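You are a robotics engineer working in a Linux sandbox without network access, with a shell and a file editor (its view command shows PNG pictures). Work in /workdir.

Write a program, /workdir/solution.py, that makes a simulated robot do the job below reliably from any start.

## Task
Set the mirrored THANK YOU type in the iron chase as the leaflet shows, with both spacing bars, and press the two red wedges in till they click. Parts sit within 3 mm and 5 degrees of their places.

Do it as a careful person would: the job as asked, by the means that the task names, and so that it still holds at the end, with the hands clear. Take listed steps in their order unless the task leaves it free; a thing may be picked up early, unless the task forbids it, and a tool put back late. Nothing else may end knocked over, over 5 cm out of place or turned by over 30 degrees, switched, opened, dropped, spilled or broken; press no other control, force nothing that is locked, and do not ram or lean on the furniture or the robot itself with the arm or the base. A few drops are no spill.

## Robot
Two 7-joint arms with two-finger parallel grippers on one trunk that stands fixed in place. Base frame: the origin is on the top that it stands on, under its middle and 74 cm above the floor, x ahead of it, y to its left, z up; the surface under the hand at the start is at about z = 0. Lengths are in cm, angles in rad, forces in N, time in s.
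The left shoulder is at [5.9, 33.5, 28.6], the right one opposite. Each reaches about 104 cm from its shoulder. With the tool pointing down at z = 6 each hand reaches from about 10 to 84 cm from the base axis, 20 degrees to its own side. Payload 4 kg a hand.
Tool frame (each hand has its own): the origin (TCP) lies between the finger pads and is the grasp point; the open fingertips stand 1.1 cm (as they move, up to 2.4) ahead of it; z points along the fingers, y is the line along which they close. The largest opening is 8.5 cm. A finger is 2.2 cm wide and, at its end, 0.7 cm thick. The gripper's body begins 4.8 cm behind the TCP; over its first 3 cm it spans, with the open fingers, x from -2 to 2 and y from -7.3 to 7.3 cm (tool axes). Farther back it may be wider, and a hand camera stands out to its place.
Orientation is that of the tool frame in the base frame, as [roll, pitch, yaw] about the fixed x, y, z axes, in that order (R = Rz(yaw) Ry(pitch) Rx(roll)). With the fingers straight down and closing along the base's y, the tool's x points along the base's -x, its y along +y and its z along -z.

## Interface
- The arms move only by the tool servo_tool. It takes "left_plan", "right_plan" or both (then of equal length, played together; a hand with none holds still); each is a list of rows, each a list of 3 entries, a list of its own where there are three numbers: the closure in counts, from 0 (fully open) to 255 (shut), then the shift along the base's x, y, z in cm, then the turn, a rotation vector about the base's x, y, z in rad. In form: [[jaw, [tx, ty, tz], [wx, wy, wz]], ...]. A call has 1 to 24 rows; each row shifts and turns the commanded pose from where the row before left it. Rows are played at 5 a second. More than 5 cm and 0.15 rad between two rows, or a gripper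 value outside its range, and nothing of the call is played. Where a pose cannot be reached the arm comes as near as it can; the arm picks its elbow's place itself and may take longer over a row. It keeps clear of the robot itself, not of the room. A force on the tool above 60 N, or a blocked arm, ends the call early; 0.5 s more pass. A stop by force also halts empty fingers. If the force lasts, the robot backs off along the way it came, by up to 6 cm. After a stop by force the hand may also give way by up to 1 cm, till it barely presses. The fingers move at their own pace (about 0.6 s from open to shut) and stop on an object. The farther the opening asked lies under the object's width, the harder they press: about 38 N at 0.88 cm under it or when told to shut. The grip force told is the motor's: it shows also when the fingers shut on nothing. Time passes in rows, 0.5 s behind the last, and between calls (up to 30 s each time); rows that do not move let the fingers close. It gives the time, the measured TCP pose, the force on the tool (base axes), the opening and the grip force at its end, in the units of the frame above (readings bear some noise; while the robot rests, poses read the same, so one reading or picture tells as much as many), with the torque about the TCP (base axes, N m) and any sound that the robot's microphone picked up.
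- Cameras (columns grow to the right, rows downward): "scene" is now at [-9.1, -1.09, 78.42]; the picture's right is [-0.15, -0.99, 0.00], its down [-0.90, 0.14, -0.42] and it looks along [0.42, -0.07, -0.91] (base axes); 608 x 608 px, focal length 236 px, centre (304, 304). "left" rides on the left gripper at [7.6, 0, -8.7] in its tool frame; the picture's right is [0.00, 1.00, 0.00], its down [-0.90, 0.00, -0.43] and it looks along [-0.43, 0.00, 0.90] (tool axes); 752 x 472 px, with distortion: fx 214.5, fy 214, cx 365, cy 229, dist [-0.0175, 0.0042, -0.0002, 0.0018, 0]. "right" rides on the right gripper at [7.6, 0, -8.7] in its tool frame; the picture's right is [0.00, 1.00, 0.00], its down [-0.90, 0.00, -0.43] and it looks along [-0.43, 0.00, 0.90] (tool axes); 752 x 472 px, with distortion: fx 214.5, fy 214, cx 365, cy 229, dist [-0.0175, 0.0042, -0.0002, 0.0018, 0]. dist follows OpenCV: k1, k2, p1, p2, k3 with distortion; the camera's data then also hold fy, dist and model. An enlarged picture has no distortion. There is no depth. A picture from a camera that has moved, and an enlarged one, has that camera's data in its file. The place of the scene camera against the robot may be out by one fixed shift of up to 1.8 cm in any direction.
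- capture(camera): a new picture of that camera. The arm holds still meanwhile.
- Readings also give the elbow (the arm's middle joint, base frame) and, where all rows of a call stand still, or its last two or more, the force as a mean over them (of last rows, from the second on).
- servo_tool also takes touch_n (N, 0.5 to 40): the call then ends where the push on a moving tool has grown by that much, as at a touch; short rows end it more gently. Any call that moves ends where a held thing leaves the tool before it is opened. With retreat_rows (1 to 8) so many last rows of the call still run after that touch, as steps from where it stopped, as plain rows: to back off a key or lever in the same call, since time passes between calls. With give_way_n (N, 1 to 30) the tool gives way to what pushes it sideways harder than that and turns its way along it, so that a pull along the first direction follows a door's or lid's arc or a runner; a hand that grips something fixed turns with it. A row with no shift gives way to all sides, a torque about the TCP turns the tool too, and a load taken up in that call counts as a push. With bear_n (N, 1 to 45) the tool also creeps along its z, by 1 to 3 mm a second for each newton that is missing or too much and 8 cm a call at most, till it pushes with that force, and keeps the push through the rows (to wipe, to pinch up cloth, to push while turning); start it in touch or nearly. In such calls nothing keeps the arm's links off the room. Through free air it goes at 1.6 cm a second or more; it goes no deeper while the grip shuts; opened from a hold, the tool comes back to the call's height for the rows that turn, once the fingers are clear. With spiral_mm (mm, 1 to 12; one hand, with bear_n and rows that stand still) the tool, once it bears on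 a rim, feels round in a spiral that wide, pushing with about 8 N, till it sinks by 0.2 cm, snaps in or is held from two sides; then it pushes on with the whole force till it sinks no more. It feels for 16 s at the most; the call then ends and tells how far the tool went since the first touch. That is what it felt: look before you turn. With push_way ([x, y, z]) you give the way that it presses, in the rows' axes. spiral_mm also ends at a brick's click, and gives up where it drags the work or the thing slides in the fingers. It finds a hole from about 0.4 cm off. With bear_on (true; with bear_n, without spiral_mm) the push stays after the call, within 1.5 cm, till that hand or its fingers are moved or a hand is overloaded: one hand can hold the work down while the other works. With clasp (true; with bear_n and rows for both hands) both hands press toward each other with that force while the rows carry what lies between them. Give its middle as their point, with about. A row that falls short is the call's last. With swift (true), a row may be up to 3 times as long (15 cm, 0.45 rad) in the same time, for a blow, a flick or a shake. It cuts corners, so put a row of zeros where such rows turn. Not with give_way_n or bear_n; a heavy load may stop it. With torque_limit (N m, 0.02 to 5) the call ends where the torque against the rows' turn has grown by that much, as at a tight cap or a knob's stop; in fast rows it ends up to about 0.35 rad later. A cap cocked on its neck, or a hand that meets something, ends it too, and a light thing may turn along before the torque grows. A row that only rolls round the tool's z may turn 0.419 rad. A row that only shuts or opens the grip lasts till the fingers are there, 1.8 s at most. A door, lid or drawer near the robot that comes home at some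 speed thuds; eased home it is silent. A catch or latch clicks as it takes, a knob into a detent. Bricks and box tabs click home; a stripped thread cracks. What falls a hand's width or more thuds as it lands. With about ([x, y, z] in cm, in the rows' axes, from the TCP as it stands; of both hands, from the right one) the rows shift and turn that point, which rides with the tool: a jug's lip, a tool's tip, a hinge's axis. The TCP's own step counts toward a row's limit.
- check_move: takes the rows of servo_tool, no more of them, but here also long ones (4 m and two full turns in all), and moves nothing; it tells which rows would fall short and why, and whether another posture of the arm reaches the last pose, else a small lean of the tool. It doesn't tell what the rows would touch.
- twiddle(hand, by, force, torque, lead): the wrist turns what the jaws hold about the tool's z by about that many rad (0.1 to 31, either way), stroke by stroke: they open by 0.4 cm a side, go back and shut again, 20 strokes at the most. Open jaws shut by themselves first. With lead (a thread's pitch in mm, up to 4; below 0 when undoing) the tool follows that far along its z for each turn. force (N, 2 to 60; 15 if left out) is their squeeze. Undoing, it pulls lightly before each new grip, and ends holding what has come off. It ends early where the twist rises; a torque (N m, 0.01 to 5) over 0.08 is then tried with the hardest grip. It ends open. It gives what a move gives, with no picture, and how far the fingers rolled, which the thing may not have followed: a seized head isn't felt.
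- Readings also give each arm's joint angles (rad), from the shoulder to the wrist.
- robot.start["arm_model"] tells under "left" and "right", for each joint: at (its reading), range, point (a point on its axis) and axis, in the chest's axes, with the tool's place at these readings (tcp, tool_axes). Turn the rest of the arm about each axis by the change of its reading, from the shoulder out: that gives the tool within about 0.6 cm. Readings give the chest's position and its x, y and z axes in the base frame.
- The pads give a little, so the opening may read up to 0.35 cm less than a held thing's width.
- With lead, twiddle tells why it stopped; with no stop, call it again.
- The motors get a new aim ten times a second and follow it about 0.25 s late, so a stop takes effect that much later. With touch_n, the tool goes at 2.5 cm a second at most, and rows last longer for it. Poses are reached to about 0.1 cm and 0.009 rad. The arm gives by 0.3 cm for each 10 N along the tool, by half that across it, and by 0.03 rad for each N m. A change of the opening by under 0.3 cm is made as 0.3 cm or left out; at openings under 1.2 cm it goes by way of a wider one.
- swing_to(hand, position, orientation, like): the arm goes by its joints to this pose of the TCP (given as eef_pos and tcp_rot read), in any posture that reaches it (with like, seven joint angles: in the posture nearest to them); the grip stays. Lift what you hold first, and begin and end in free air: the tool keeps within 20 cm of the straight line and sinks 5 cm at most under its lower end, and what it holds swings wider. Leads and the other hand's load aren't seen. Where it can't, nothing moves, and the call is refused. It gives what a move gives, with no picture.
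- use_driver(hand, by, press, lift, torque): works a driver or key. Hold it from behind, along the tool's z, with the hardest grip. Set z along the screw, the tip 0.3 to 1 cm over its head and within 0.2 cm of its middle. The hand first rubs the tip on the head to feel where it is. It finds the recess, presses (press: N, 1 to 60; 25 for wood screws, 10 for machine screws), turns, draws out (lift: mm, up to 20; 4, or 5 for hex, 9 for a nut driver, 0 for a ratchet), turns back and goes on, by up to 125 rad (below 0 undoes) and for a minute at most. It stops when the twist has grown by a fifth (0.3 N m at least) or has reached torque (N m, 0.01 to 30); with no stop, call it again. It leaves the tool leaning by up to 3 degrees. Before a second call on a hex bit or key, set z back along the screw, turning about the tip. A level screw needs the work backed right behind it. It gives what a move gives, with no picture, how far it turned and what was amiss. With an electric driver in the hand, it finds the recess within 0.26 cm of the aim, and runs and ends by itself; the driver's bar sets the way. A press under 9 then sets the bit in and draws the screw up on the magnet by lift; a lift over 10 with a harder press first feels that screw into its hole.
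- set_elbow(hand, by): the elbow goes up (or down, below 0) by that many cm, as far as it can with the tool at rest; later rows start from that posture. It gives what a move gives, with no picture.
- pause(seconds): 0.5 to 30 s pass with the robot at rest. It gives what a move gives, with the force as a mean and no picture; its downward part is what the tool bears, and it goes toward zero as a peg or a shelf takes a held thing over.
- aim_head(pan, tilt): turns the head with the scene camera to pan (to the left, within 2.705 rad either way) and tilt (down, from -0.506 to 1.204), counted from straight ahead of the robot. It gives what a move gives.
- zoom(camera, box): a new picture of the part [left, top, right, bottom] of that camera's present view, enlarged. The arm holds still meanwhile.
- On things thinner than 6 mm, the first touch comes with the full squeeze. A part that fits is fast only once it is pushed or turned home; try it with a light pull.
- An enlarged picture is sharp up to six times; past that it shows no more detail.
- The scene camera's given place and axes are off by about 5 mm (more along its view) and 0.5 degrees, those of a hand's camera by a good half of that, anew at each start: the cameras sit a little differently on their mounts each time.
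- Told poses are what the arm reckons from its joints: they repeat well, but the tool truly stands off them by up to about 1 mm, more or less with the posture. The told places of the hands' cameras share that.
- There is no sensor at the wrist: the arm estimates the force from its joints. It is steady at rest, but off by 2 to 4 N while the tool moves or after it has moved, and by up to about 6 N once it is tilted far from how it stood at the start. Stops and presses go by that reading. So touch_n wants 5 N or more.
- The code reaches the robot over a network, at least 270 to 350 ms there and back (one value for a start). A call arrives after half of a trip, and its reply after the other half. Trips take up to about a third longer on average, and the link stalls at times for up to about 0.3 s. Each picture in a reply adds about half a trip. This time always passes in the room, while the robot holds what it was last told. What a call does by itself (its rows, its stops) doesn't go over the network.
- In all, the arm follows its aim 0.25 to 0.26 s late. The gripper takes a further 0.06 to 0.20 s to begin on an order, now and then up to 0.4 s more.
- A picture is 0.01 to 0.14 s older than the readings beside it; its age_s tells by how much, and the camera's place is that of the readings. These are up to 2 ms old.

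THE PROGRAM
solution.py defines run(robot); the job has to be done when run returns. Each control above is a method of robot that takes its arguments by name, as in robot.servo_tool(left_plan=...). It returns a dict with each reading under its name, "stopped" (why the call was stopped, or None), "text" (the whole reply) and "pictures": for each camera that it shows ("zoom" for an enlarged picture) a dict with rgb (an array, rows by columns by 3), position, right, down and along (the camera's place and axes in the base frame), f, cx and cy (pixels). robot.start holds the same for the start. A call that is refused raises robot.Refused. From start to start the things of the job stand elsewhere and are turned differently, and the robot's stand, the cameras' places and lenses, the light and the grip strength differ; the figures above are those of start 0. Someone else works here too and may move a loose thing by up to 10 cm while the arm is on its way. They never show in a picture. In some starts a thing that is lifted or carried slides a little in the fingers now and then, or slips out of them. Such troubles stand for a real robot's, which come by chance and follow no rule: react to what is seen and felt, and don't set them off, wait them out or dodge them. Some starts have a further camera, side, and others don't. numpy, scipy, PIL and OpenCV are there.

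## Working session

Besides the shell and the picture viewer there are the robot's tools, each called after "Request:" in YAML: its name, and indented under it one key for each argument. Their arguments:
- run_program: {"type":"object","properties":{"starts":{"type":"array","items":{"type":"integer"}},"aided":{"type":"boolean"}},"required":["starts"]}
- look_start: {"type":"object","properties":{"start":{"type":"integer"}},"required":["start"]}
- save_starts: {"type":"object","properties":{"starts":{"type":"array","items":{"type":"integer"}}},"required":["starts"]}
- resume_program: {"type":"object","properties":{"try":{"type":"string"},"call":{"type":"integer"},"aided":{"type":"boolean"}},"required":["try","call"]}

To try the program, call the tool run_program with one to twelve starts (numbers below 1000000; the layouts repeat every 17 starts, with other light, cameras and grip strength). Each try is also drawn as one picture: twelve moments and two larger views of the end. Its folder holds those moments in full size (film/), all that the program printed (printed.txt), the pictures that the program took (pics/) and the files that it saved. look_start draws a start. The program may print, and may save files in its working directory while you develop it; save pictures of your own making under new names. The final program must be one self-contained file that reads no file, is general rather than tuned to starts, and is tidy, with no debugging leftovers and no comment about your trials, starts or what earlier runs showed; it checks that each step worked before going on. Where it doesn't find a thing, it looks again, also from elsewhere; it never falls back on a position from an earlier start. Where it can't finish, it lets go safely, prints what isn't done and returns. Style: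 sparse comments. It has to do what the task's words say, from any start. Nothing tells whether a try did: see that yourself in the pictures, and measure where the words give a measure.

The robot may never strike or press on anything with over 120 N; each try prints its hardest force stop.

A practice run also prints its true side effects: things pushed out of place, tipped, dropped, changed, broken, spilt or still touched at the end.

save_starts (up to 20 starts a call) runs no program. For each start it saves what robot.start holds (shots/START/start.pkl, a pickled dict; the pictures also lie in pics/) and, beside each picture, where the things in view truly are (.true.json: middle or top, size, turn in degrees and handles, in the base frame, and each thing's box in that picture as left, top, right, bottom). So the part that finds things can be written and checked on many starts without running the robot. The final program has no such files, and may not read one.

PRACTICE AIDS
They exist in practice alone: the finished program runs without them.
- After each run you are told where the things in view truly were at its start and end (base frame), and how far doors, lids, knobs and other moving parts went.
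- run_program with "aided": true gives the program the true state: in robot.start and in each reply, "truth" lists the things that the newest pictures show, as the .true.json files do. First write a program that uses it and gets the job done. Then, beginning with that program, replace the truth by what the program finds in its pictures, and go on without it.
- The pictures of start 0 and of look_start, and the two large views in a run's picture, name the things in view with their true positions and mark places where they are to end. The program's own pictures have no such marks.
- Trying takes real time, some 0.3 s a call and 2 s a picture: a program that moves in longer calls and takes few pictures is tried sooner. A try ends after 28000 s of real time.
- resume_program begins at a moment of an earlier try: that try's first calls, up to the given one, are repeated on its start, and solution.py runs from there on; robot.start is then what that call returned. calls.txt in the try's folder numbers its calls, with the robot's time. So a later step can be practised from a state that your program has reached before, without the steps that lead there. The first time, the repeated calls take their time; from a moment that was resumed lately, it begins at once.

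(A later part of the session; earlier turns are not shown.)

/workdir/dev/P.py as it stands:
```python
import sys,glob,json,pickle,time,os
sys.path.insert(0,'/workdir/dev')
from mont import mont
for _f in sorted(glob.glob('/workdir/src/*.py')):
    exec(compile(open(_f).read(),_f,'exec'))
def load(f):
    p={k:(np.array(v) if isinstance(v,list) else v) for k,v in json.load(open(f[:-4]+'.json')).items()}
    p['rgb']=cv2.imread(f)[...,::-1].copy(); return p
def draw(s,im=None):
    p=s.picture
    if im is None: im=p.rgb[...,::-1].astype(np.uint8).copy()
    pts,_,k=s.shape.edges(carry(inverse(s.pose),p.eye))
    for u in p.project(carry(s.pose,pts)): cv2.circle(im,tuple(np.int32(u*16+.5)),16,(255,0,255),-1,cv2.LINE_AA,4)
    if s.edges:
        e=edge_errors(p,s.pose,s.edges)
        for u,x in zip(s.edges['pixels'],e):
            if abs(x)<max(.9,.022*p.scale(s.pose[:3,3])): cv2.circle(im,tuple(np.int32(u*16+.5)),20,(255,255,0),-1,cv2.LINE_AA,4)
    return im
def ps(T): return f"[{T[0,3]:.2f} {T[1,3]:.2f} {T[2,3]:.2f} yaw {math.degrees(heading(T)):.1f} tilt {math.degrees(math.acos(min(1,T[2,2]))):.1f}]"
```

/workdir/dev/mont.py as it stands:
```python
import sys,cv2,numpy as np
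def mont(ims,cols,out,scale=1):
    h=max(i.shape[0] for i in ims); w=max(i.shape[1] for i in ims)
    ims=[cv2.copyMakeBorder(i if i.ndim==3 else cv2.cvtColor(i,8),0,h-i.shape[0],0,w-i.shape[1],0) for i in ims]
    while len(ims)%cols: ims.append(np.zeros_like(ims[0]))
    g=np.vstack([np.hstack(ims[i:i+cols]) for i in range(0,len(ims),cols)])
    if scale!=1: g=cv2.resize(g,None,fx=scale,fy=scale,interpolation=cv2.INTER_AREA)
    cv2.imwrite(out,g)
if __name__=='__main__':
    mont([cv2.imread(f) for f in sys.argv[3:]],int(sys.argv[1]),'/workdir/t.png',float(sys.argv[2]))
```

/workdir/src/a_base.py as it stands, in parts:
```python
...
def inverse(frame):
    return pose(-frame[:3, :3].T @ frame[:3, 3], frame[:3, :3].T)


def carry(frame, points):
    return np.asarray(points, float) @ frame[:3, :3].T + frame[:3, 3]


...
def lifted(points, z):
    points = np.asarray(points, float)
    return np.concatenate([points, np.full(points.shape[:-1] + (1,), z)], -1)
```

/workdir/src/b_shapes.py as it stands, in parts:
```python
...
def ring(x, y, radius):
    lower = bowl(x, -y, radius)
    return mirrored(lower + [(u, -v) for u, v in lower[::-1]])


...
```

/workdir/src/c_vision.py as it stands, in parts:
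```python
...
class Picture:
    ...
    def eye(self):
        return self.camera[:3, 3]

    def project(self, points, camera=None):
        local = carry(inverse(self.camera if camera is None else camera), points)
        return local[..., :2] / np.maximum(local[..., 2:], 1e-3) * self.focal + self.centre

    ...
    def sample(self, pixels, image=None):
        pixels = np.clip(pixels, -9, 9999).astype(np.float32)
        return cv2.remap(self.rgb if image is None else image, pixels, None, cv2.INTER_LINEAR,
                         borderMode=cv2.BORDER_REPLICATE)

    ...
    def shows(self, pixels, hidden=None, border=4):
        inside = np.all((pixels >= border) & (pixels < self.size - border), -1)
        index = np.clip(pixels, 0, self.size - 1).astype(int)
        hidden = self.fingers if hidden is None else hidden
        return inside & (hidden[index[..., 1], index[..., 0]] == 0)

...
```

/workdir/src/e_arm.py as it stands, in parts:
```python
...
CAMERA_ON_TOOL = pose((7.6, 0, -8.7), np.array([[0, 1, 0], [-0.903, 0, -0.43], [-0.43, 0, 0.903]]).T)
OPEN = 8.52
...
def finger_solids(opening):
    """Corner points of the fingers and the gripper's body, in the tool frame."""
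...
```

View /workdir/t.png

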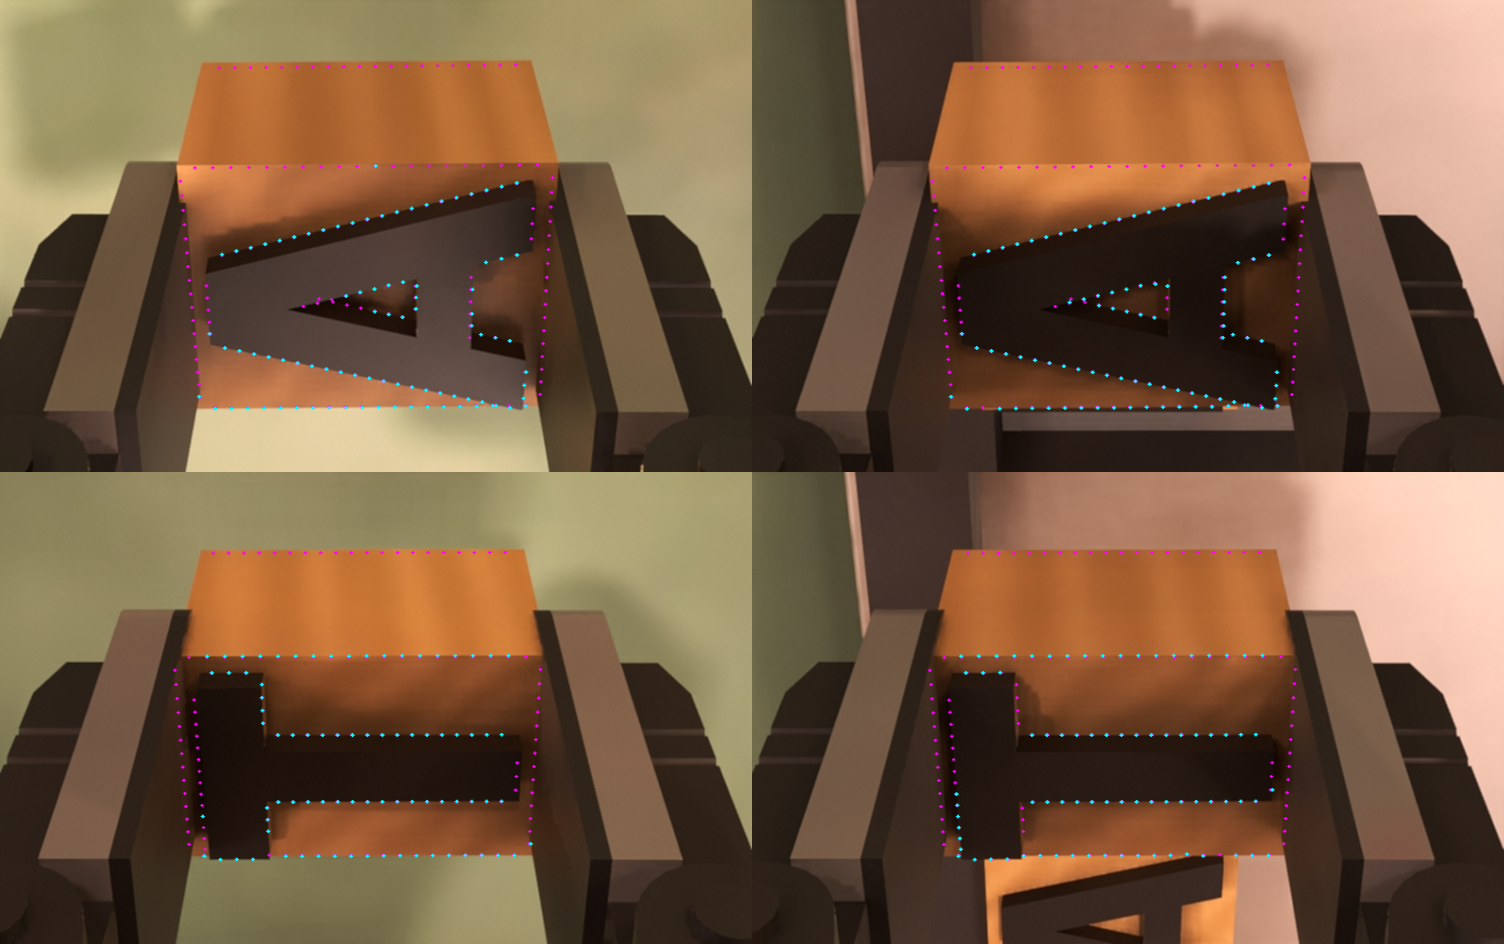

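```bash
cd /workdir && python3 dev/mont.py 6 0.42 $(for i in $(seq 0 35); do echo shots/$i/pics/000_left.png; done)
```

```text
(no output)
```

View /workdir/t.png

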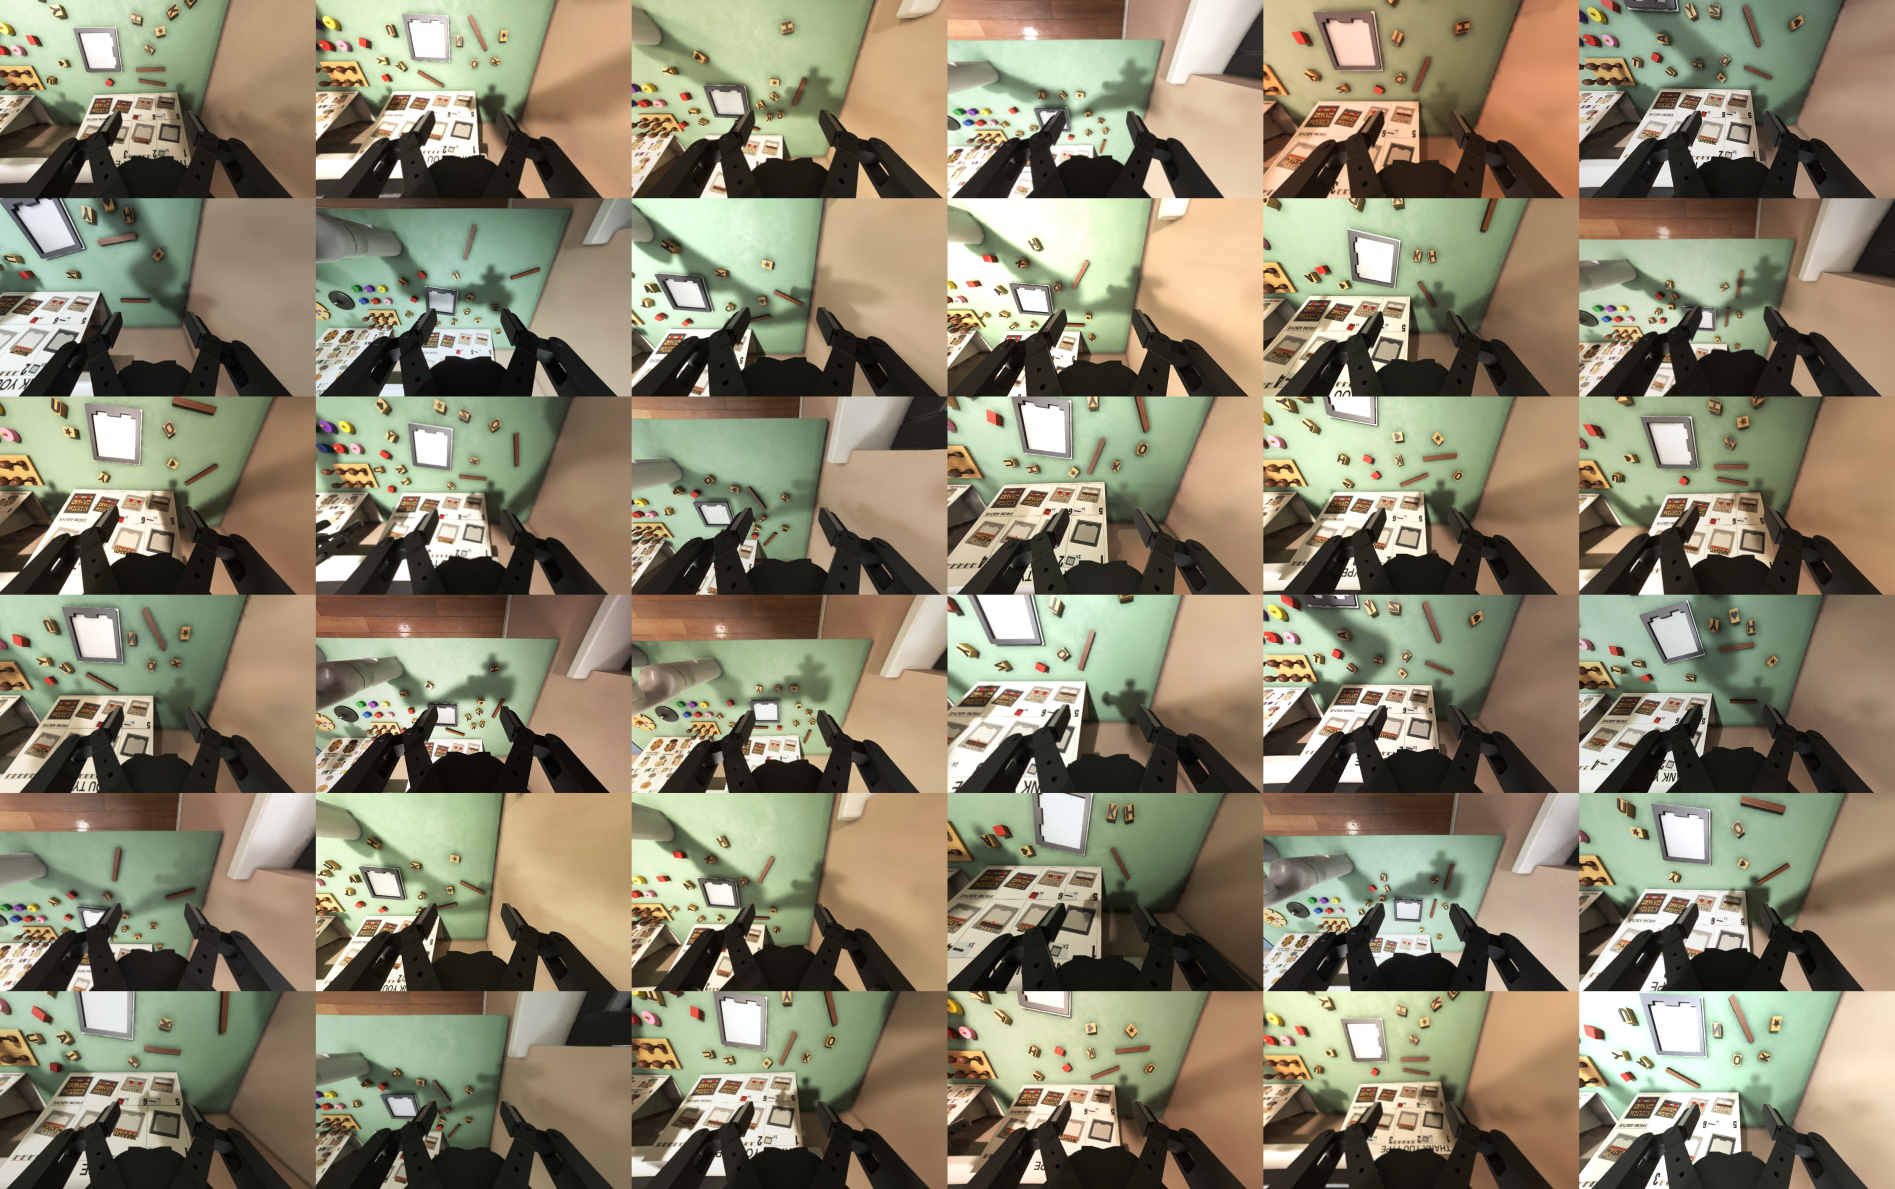

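```bash
cd /workdir && cat > dev/g9.py <<'E'
from P import *
ims=[]
for n in (0,4,9,25,35,6,21,33,27,12):
    s=pickle.load(open(f'shots/{n}/start.pkl','rb'))
    row=[]
    for cam in ('scene','left','right'):
        p=Picture(s['pictures'][cam])
        xs=np.arange(95,-20,-.5); ys=np.arange(120,-85,-.5)
        g=lifted(np.stack(np.meshgrid(xs,ys,indexing='ij'),-1),0)
        px=p.project(g); v=p.sample(px,cv2.GaussianBlur(p.rgb,(0,0),.8)); v[~p.shows(px)]=0
        sc=np.log(v+12)@[-.7,1,-.3]
        o=v.copy(); o[sc>.06]=o[sc>.06]*.4+[0,0,150]
        row.append(o[...,::-1].astype(np.uint8))
    ims.append(np.hstack(row))
cv2.imwrite('t.png',cv2.resize(np.hstack([np.vstack(ims[:5]),np.vstack(ims[5:])]),None,fx=.8,fy=.8,interpolation=cv2.INTER_AREA))
E
python3 dev/g9.py; python3 - <<'E'
import pickle,numpy as np
for n in range(37):
    s=pickle.load(open(f'/workdir/shots/{n}/start.pkl','rb'))
    print(n,s['left_eef_pos'],s['left_tcp_rot'][2],np.round(s['left_joint angles'],1),s['right_eef_pos'],s['right_tcp_rot'][2],np.round(s['right_joint angles'],1))
E
```

```text
0 [42.37, 17.89, 32.98] -3.14 [-0.1  0.3 -0.6  1.5  0.2  1.4  2.6] [46.14, -28.77, 32.49] 3.141 [-0.7  0.6 -1.4  1.5  0.6  1.5  2.4]
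1 [44.14, 12.9, 33.88] 3.141 [-0.   0.4 -0.7  1.4  0.3  1.5  2.4] [47.11, -27.15, 27.13] -3.142 [-0.7  0.7 -1.4  1.6  0.7  1.5  2.3]
2 [20.97, 78.13, 26.74] 3.142 [-1.   0.4  0.3  1.4 -0.1  1.3 -1.8] [37.13, 6.3, 30.78] 3.14 [ 0.9  0.5  0.   1.2 -0.   1.4  2.3]
3 [7.04, 80.54, 29.2] 3.142 [-1.4  0.4  0.3  1.4 -0.1  1.4 -1.5] [37.4, 4.25, 31.84] 3.141 [ 0.9  0.4  0.1  1.3 -0.   1.4  2.3]
4 [43.22, 15.7, 24.61] -3.14 [-0.1  0.4 -0.7  1.7  0.3  1.2  2.4] [47.09, -27.14, 34.45] 3.141 [-0.6  0.5 -1.3  1.4  0.5  1.6  2.5]
5 [45.25, 8.25, 30.95] 3.142 [ 0.3  0.4 -0.4  1.4  0.2  1.4  2.4] [40.42, -36.29, 29.58] -3.136 [-2.3 -0.7 -1.3  1.8 -0.7  1.6 -2.1]
6 [46.07, 59.52, 26.95] -3.14 [-0.3  0.4  0.4  1.4 -0.2  1.3 -2.4] [37.33, 4.18, 27.69] -3.14 [ 0.9  0.4  0.   1.4 -0.   1.3  2.3]
7 [16.77, 66.27, 34.37] -3.141 [-0.9  0.1  0.4  1.7 -0.   1.4 -1.8] [37.34, 4.8, 33.94] -3.142 [ 0.9  0.4  0.1  1.2 -0.   1.5  2.3]
8 [20.78, 78.18, 25.04] 3.142 [-1.   0.5  0.5  1.5 -0.2  1.2 -1.7] [37.55, 0.56, 28.81] -3.14 [ 0.8  0.4 -0.   1.4  0.   1.3  2.3]
9 [20.84, 78.18, 28.57] -3.141 [-1.   0.4  0.4  1.4 -0.2  1.3 -1.8] [37.25, 5.56, 32.34] 3.14 [ 0.9  0.4  0.   1.2 -0.   1.5  2.3]
10 [44.33, 12.21, 25.25] 3.141 [ 0.2  0.4 -0.5  1.6  0.2  1.2  2.5] [48.05, -25.44, 27.48] -3.14 [-0.6  0.6 -1.2  1.6  0.6  1.4  2.4]
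11 [6.57, 80.24, 30.64] 3.138 [-1.2  0.4  0.6  1.4 -0.3  1.4 -1.4] [37.64, 1.41, 33.36] -3.142 [ 0.8  0.4  0.   1.3 -0.   1.5  2.3]
12 [45.1, 8.93, 26.62] -3.14 [ 0.2  0.4 -0.5  1.5  0.2  1.3  2.4] [44.0, -31.89, 31.21] -3.14 [-0.9  0.7 -1.6  1.6  0.7  1.6  2.4]
13 [41.94, 18.89, 33.19] -3.14 [-0.2  0.2 -0.7  1.6  0.2  1.4  2.6] [52.0, -15.85, 24.33] -3.141 [-0.1  0.6 -0.8  1.4  0.4  1.3  2.4]
14 [6.44, 80.07, 28.38] 3.138 [-1.5  0.4  0.1  1.4 -0.1  1.3 -1.5] [37.32, 4.71, 30.92] -3.141 [ 0.9  0.4  0.1  1.3 -0.   1.4  2.3]
15 [42.92, 16.57, 27.18] -3.14 [-0.1  0.3 -0.7  1.6  0.2  1.2  2.5] [42.82, -16.93, 33.16] 3.14 [-0.1  0.3 -0.7  1.5  0.2  1.4  2.5]
16 [43.93, 13.49, 29.38] 3.142 [-0.   0.4 -0.7  1.5  0.3  1.3  2.4] [47.73, -26.02, 29.18] 3.141 [-0.6  0.6 -1.4  1.5  0.6  1.5  2.4]
17 [42.58, 17.31, 28.24] 3.141 [-0.1  0.3 -0.6  1.6  0.2  1.3  2.6] [49.47, -22.5, 27.97] 3.142 [-0.4  0.6 -1.1  1.5  0.5  1.4  2.5]
18 [42.82, 16.75, 26.83] -3.14 [-0.1  0.4 -0.7  1.7  0.2  1.2  2.5] [42.5, -17.47, 28.99] -3.142 [-0.2  0.3 -0.8  1.6  0.2  1.3  2.5]
19 [6.2, 67.7, 32.58] 3.141 [-1.5  0.1  0.1  1.7 -0.   1.3 -1.6] [37.54, 1.91, 27.16] -3.141 [0.8 0.4 0.  1.4 0.  1.3 2.3]
20 [6.18, 67.65, 34.05] -3.141 [-1.5  0.1  0.1  1.7 -0.   1.4 -1.6] [37.02, 6.42, 31.09] -3.142 [ 0.9  0.5  0.1  1.2 -0.   1.4  2.3]
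21 [49.38, 22.53, 24.64] 3.141 [-0.1  0.4 -0.5  1.6  0.2  1.2  2.7] [50.38, -20.46, 26.04] 3.141 [-0.3  0.5 -0.9  1.5  0.4  1.3  2.5]
22 [44.96, 9.56, 30.62] -3.14 [ 0.2  0.4 -0.4  1.4  0.2  1.4  2.4] [43.13, -32.99, 26.08] -3.136 [ 1.   0.5  1.5  1.8 -0.5  1.3 -2.5]
23 [42.41, 46.17, 28.15] -3.141 [ 0.5  0.3  1.2  1.7 -0.3  1.3 -2.4] [37.53, 2.94, 31.11] -3.142 [ 0.9  0.4  0.1  1.3 -0.   1.4  2.3]
24 [6.82, 80.55, 26.87] -3.14 [-1.3  0.4  0.4  1.4 -0.2  1.3 -1.4] [37.6, 1.23, 29.75] -3.142 [ 0.8  0.4 -0.   1.4  0.   1.3  2.3]
25 [20.58, 78.12, 30.93] -3.14 [-0.9  0.4  0.6  1.4 -0.2  1.4 -1.7] [37.5, 2.94, 26.19] -3.14 [ 0.9  0.4  0.   1.4 -0.   1.3  2.3]
26 [20.69, 78.15, 29.31] 3.142 [-0.9  0.4  0.5  1.4 -0.2  1.4 -1.7] [37.16, 5.77, 31.37] -3.14 [0.9 0.5 0.  1.2 0.  1.4 2.3]
27 [53.5, 9.49, 25.77] 3.141 [ 0.2  0.6 -0.5  1.2  0.3  1.4  2.5] [36.08, -28.46, 34.66] 3.141 [ 2.  -0.6  1.2  1.8  0.5  1.6  2.3]
28 [6.18, 67.65, 34.45] 3.141 [-1.5  0.1  0.1  1.7 -0.   1.4 -1.6] [37.6, 2.74, 25.33] -3.14 [ 0.8  0.4 -0.   1.5  0.   1.2  2.3]
29 [44.38, 12.04, 25.3] -3.14 [ 0.1  0.4 -0.5  1.6  0.2  1.2  2.4] [45.79, -29.33, 32.18] -3.141 [-0.8  0.6 -1.5  1.5  0.6  1.5  2.4]
30 [51.6, 16.98, 25.91] -3.142 [-0.1  0.6 -0.7  1.4  0.4  1.3  2.5] [43.32, -15.48, 25.72] -3.14 [-0.1  0.4 -0.7  1.7  0.3  1.2  2.4]
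31 [6.42, 80.05, 29.7] -3.142 [-1.4  0.4  0.2  1.4 -0.1  1.4 -1.5] [37.42, 4.35, 24.03] -3.141 [ 0.9  0.5 -0.   1.5  0.   1.2  2.3]
32 [43.93, 13.54, 30.03] -3.14 [-0.   0.4 -0.7  1.5  0.2  1.3  2.4] [49.71, -21.98, 29.77] 3.141 [-0.4  0.6 -1.1  1.4  0.5  1.5  2.4]
33 [44.71, 10.66, 29.27] 3.141 [ 0.1  0.4 -0.6  1.5  0.2  1.3  2.4] [52.77, -24.59, 24.46] 3.14 [-0.4  0.6 -0.9  1.5  0.5  1.3  2.5]
34 [42.64, 17.16, 34.88] -3.14 [-0.1  0.3 -0.6  1.5  0.2  1.5  2.6] [45.57, -29.6, 32.13] -3.142 [-0.8  0.6 -1.5  1.5  0.6  1.5  2.4]
35 [43.87, 13.86, 24.55] -3.14 [-0.   0.4 -0.7  1.6  0.3  1.2  2.4] [41.31, -20.19, 33.85] -3.14 [-0.5  0.4 -1.3  1.6  0.4  1.5  2.4]
36 [20.38, 77.82, 30.89] 3.14 [-1.   0.4  0.4  1.4 -0.1  1.4 -1.8] [37.18, 5.6, 26.66] -3.141 [ 0.9  0.5  0.   1.4 -0.   1.3  2.3]
```

View /workdir/t.png

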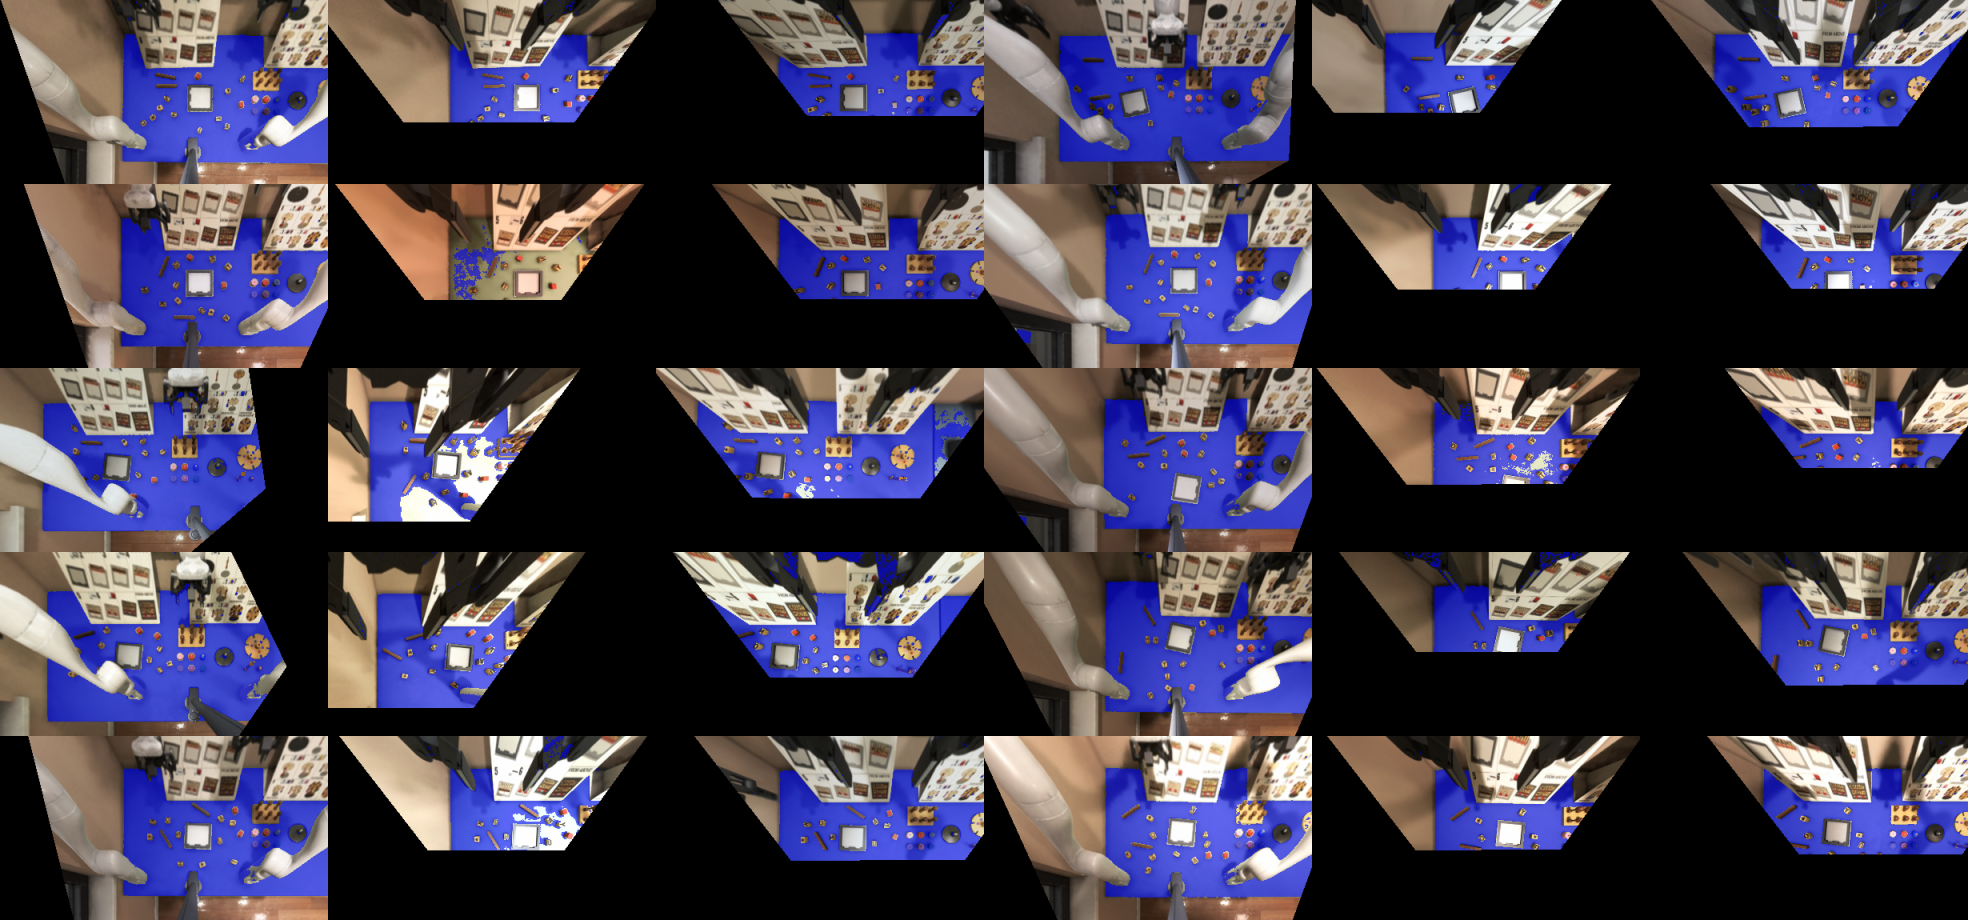

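```bash
cd /workdir && cat > src/d_table.py <<'E'


# ---------------------------------------------------------------- the table

CELL = 0.5
CORNER = np.array([-15.0, -80.0])
CELLS = lifted(np.stack(np.meshgrid(np.arange(200), np.arange(400), indexing="ij"), -1) * CELL + CORNER, 0)


def disc(radius):
    steps = np.arange(-int(radius / CELL), int(radius / CELL) + 1) * CELL
    return (np.hypot(*np.meshgrid(steps, steps)) <= radius).astype(np.uint8)


def grown(mask, radius):
    return cv2.dilate(mask.astype(np.uint8), disc(radius)) > 0


def shrunk(mask, radius):
    return ~grown(~mask, radius)


def spread(values, kernel):
    return cv2.filter2D(values.astype(np.float32), -1, kernel.astype(np.float32) / kernel.sum())


def ring_kernel(inner, outer):
    hole = disc(inner)
    return disc(outer) - np.pad(hole, (len(disc(outer)) - len(hole)) // 2)


def peaks(response, least, apart):
    tops = (response >= cv2.dilate(response, disc(apart))) & (response > least)
    found = []
    for point in CELLS[tops][np.argsort(-response[tops])]:
        if all(np.linalg.norm(point - other) > apart for other in found):
            found.append(point)
    return found


def footprint(points):
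    mask = np.zeros(CELLS.shape[:2], np.uint8)
    index = np.int32(np.rint((points[:, :2] - CORNER) / CELL))
    return cv2.fillConvexPoly(mask, cv2.convexHull(index[:, ::-1].copy()), 1) > 0


def on_level(point, eye, z):
    """Where the sight line through a point meets a level."""
    return eye + (point - eye) * (z - eye[2]) / (point[..., 2:] - eye[2])


class TableView:
    """A picture laid out on the table's plane and sorted into bare top and everything else."""

    def __init__(self, picture, known):
        pixels = picture.project(CELLS)
        colour = picture.sample(pixels, cv2.GaussianBlur(picture.rgb, (0, 0), 0.8))
        self.eye, self.seen = picture.eye, picture.shows(pixels)
        self.light = np.log(colour[..., 1] + 12)
        green = np.log(colour + 12) @ [-0.7, 1, -0.3]
        glare = self.seen & (colour.min(-1) > 215) & (colour[..., 1] > 248)
        sample = green[known & self.seen & ~glare]
        level = np.clip(np.median(sample) - 0.075, -0.05, 0.07) if len(sample) > 200 else 0.06
        plain = self.seen & (green > level)
        self.bare = plain | glare
        solid = plain | (glare & grown(shrunk(self.bare, 2.5), 3.5))
        count, labels = cv2.connectedComponents(shrunk(solid, 0.5).astype(np.uint8), connectivity=4)
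        votes = np.bincount(labels[known] if known.any() else labels.ravel(), minlength=count)
        votes[0] = 0
        self.free = solid & grown((votes >= (20 if known.any() else max(votes.max(), 1)))[labels], 0.75)

    def slant(self, point):
        return math.atan2(np.linalg.norm(point[:2] - self.eye[:2]), self.eye[2])

    def spots(self, free):
        """Places where something small stands on the table."""
        around = ring_kernel(3.0, 5.0)
        taken = self.seen & ~self.bare
        response = spread(taken, disc(1.25)) - 0.7 * spread(taken, around)
        response *= (spread(free, around) > 0.25) & shrunk(self.seen, 2.0)
        return [on_level(p, self.eye, 1.1) * [1, 1, 0] for p in peaks(response, 0.35, 2.6) if self.slant(p) < 0.95]

    def frames(self, free):
        """Places with a light patch inside a dark ring."""
        inside = spread(self.light, disc(4.5))
        response = inside - spread(self.light, ring_kernel(6.5, 8.0))
        response *= (spread(free, ring_kernel(11.0, 14.0)) > 0.3) & (spread(self.seen, disc(8.0)) > 0.8)
        return [on_level(p, self.eye, 1.5) * [1, 1, 0] for p in peaks(response, 0.15, 6.0)[:3] if self.slant(p) < 0.95]


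class Table:
    def __init__(self, overview):
        top = TableView(overview, np.zeros(CELLS.shape[:2], bool)).free
        self.free = shrunk(top, 2.5)
        self.wall = CELLS[top][:, 1].max() - 2.0
        self.ground = None

    def add(self, picture):
        view = TableView(picture, self.free)
        self.mark_free(view.free)
        return view

    def mark_free(self, mask):
        self.free, self.ground = self.free | mask, None

    def heights(self, things):
        """How high the hand has to stay over each cell. Wide unknown things count as tall."""
        if self.ground is None:
            taken = grown(shrunk(~self.free, 0.75), 1.0)
            wide = grown(shrunk(taken, 4.5), 6.0) & grown(taken, 1.5)
            depth = cv2.distanceTransform(wide.astype(np.uint8), cv2.DIST_L2, 3) * CELL
            self.ground = np.maximum(7.5 * taken, wide * np.minimum(6 + 4 * depth, 29))
            edge = max(self.wall, CELLS[shrunk(self.free, 1.0)][:, 1].max() + 1.0)
            self.ground[CELLS[..., 1] > edge - 1.5] = 99
        heights = self.ground.copy()
        for corners in things:
            cells = grown(footprint(corners), 0.5)
            heights[cells] = np.maximum(heights[cells], corners[:, 2].max() + 0.3)
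        return heights


def intrusion(heights, points):
    """How deep points reach into the things on the table, summed."""
    index = np.clip(np.rint((points[..., :2] - CORNER) / CELL).astype(int), 0, np.array(heights.shape) - 1)
    return np.clip(heights[index[..., 0], index[..., 1]] - points[..., 2], 0, 10).sum(-1)
E
cat > dev/g10.py <<'E'
from P import *
ims=[]
for n in [int(a) for a in sys.argv[1:]]:
    s=pickle.load(open(f'shots/{n}/start.pkl','rb'))
    T=Table(Picture(s['pictures']['scene']))
    row=[]
    tr={(t['name'],tuple(t['centre'])) for c in ('scene','left','right') for t in json.load(open(f'shots/{n}/pics/000_{c}.true.json'))['things']}
    for cam in ('left','right'):
        p=Picture(s['pictures'][cam])
        p.fingers=p.mask([carry(p.told@inverse(CAMERA_ON_TOOL),x) for x in finger_solids(OPEN)])
        v=T.add(p)
        o=p.sample(p.project(CELLS)); o[~v.seen]=0; o[v.bare]=o[v.bare]*.6+[0,0,100]
        o=o[...,::-1].astype(np.uint8).copy()
        for q in v.spots(T.free): cv2.circle(o,tuple(np.int32((q[:2]-CORNER)/CELL)[::-1]),2,(0,255,255),-1)
        for q in v.frames(T.free): cv2.circle(o,tuple(np.int32((q[:2]-CORNER)/CELL)[::-1]),4,(255,0,255),-1)
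        row.append(o[::-1,::-1])
    h=T.heights([]); row.append(cv2.applyColorMap(np.uint8(np.clip(h*7,0,255)),cv2.COLORMAP_JET)[::-1,::-1])
    ims.append(np.hstack(row)[30:])
cv2.imwrite('t.png',cv2.resize(np.vstack(ims),None,fx=1.5,fy=1.5))
E
python3 dev/g10.py 0 4 9 25 35 6 33
```

```text
(no output)
```

View /workdir/t.png

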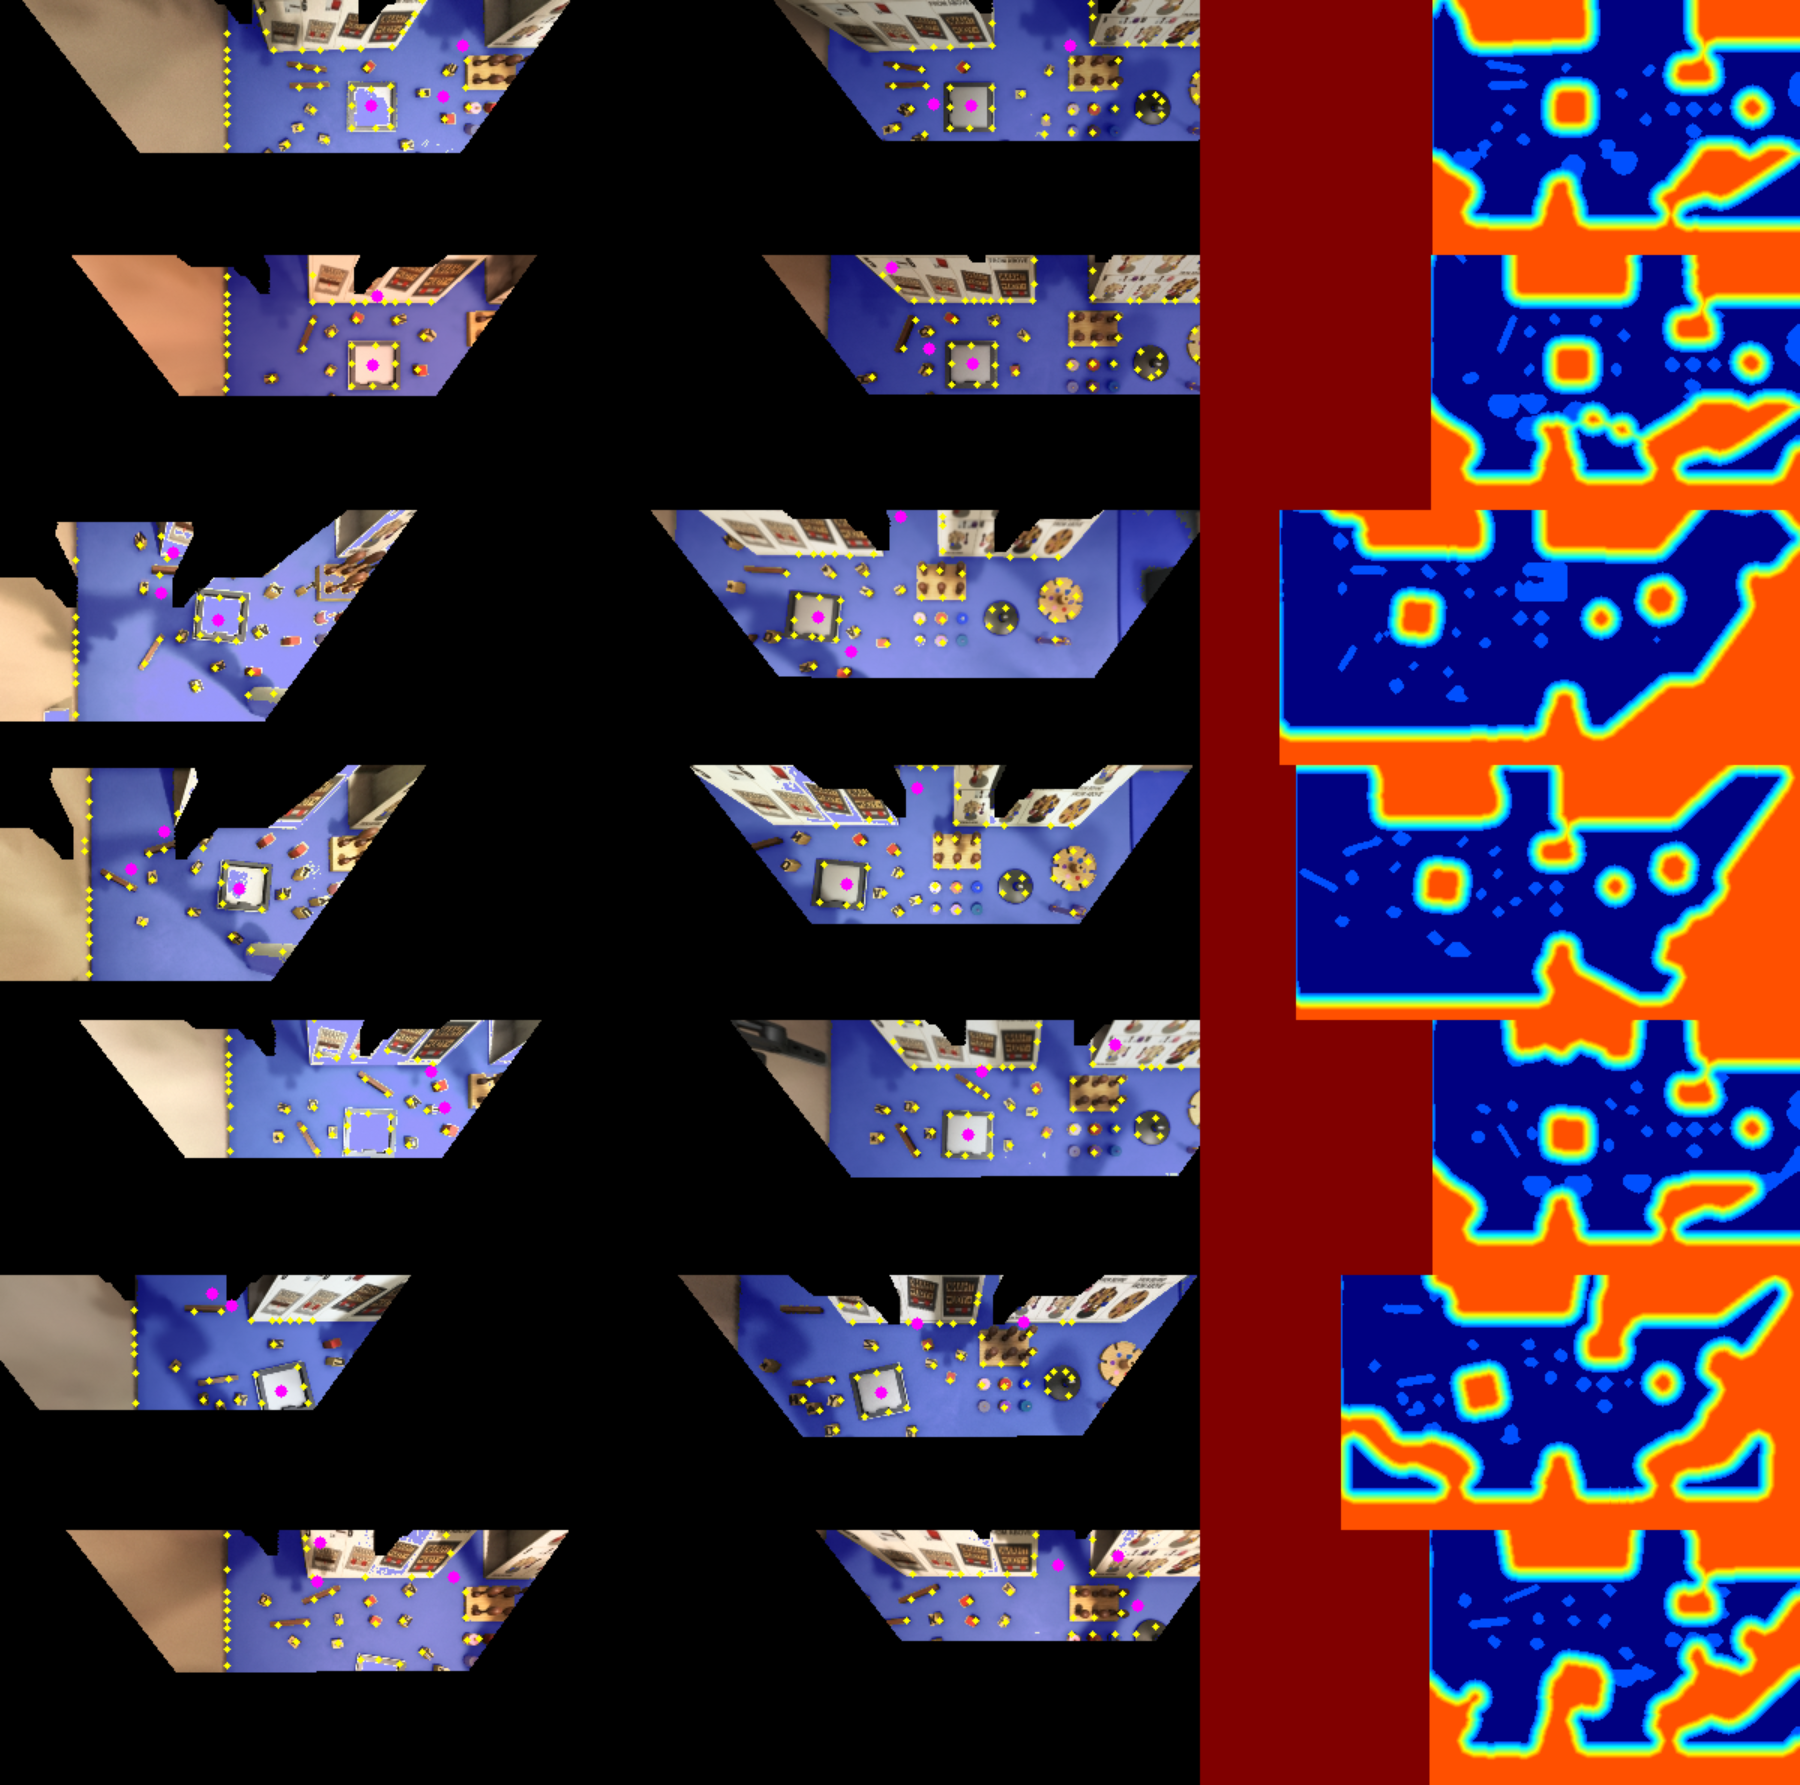

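```bash
cd /workdir && python3 - <<'E'
p='src/d_table.py'
s=open(p).read()
a=s.index("class TableView"); b=s.index("    def mark_free")
s=s[:a]+'''def joined(mask, seeds):
    """The patches of a mask that reach the seeds, or its largest patch."""
    count, labels = cv2.connectedComponents(shrunk(mask, 0.5).astype(np.uint8), connectivity=4)
    votes = np.bincount(labels[seeds] if seeds.any() else labels.ravel(), minlength=count)
    votes[0] = 0
    return mask & grown((votes >= (20 if seeds.any() else max(votes.max(), 1)))[labels], 0.75)


class TableView:
    """A picture laid out on the table's plane and sorted into green top, glare and the rest."""

    def __init__(self, picture, known):
        pixels = picture.project(CELLS)
        colour = picture.sample(pixels, cv2.GaussianBlur(picture.rgb, (0, 0), 0.8))
        self.eye, self.seen = picture.eye, picture.shows(pixels)
        self.light = np.log(colour[..., 1] + 12)
        green = np.log(colour + 12) @ [-0.7, 1, -0.3]
        self.glare = self.seen & (colour.min(-1) > 205) & (colour[..., 1] > 248)
        sample = green[known & self.seen & ~self.glare]
        level = np.clip(np.median(sample) - 0.075, -0.05, 0.07) if len(sample) > 200 else 0.06
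        self.plain = self.seen & (green > level) & (colour[..., 0] < 246)

    def on_top(self, points, z):
        steep = [p for p in points if np.linalg.norm(p[:2] - self.eye[:2]) < 1.4 * self.eye[2]]
        return [on_level(p, self.eye, z) * [1, 1, 0] for p in steep]

    def spots(self, free, least):
        """Places where something small stands on the table."""
        around = ring_kernel(3.0, 5.0)
        taken = self.seen & ~self.plain & ~self.glare
        response = spread(taken, disc(1.25)) - spread(taken, around)
        response *= (spread(free, around) > 0.25) & shrunk(self.seen, 2.0)
        return self.on_top(peaks(response, least, 2.6), 1.1)

    def frames(self, free):
        """Places with a light patch inside a dark ring."""
        dark = cv2.erode(self.light.astype(np.float32), disc(0.75))
        response = spread(dark, disc(4.5)) - spread(dark, ring_kernel(6.5, 8.0))
        response *= (spread(free, ring_kernel(11.0, 14.0)) > 0.4) & (spread(self.seen, disc(8.5)) > 0.9)
        return self.on_top(peaks(response, 0.2, 6.0)[:3], 1.5)


class Table:
    def __init__(self):
        self.top = np.zeros(CELLS.shape[:2], bool)
        self.free, self.ground = self.top, None

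    @property
    def wall(self):
        """The y of the table's left edge, where a wall may rise."""
        return CELLS[shrunk(self.free, 1.0)][:, 1].max() + 1.0

    def add_overview(self, picture):
        view = TableView(picture, self.top)
        self.top = self.top | joined(view.plain | grown(shrunk(view.glare, 5.0), 5.0), self.top)
        self.mark_free(shrunk(self.top, 2.5))

    def add(self, picture):
        view = TableView(picture, self.free)
        self.mark_free(joined(view.plain | (view.glare & shrunk(self.top, 0.5)), self.free))
        return view

'''+s[b:]
s=s.replace('''            edge = max(self.wall, CELLS[shrunk(self.free, 1.0)][:, 1].max() + 1.0)
            self.ground[CELLS[..., 1] > edge - 1.5] = 99
''','''            self.ground[CELLS[..., 1] > self.wall - 1.5] = 99
''')
open(p,'w').write(s)
p='dev/g10.py'
s=open(p).read()
s=s.replace("T=Table(Picture(s['pictures']['scene']))","T=Table(); T.add_overview(Picture(s['pictures']['scene']))").replace("o[v.bare]=o[v.bare]*.6+[0,0,100]","b=v.plain|v.glare; o[b]=o[b]*.6+[0,0,100]").replace("v.spots(T.free)","v.spots(T.free,.47)")
open(p,'w').write(s)
E
python3 dev/g10.py 0 4 9 25 35 6 33
```

```text
(no output)
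```

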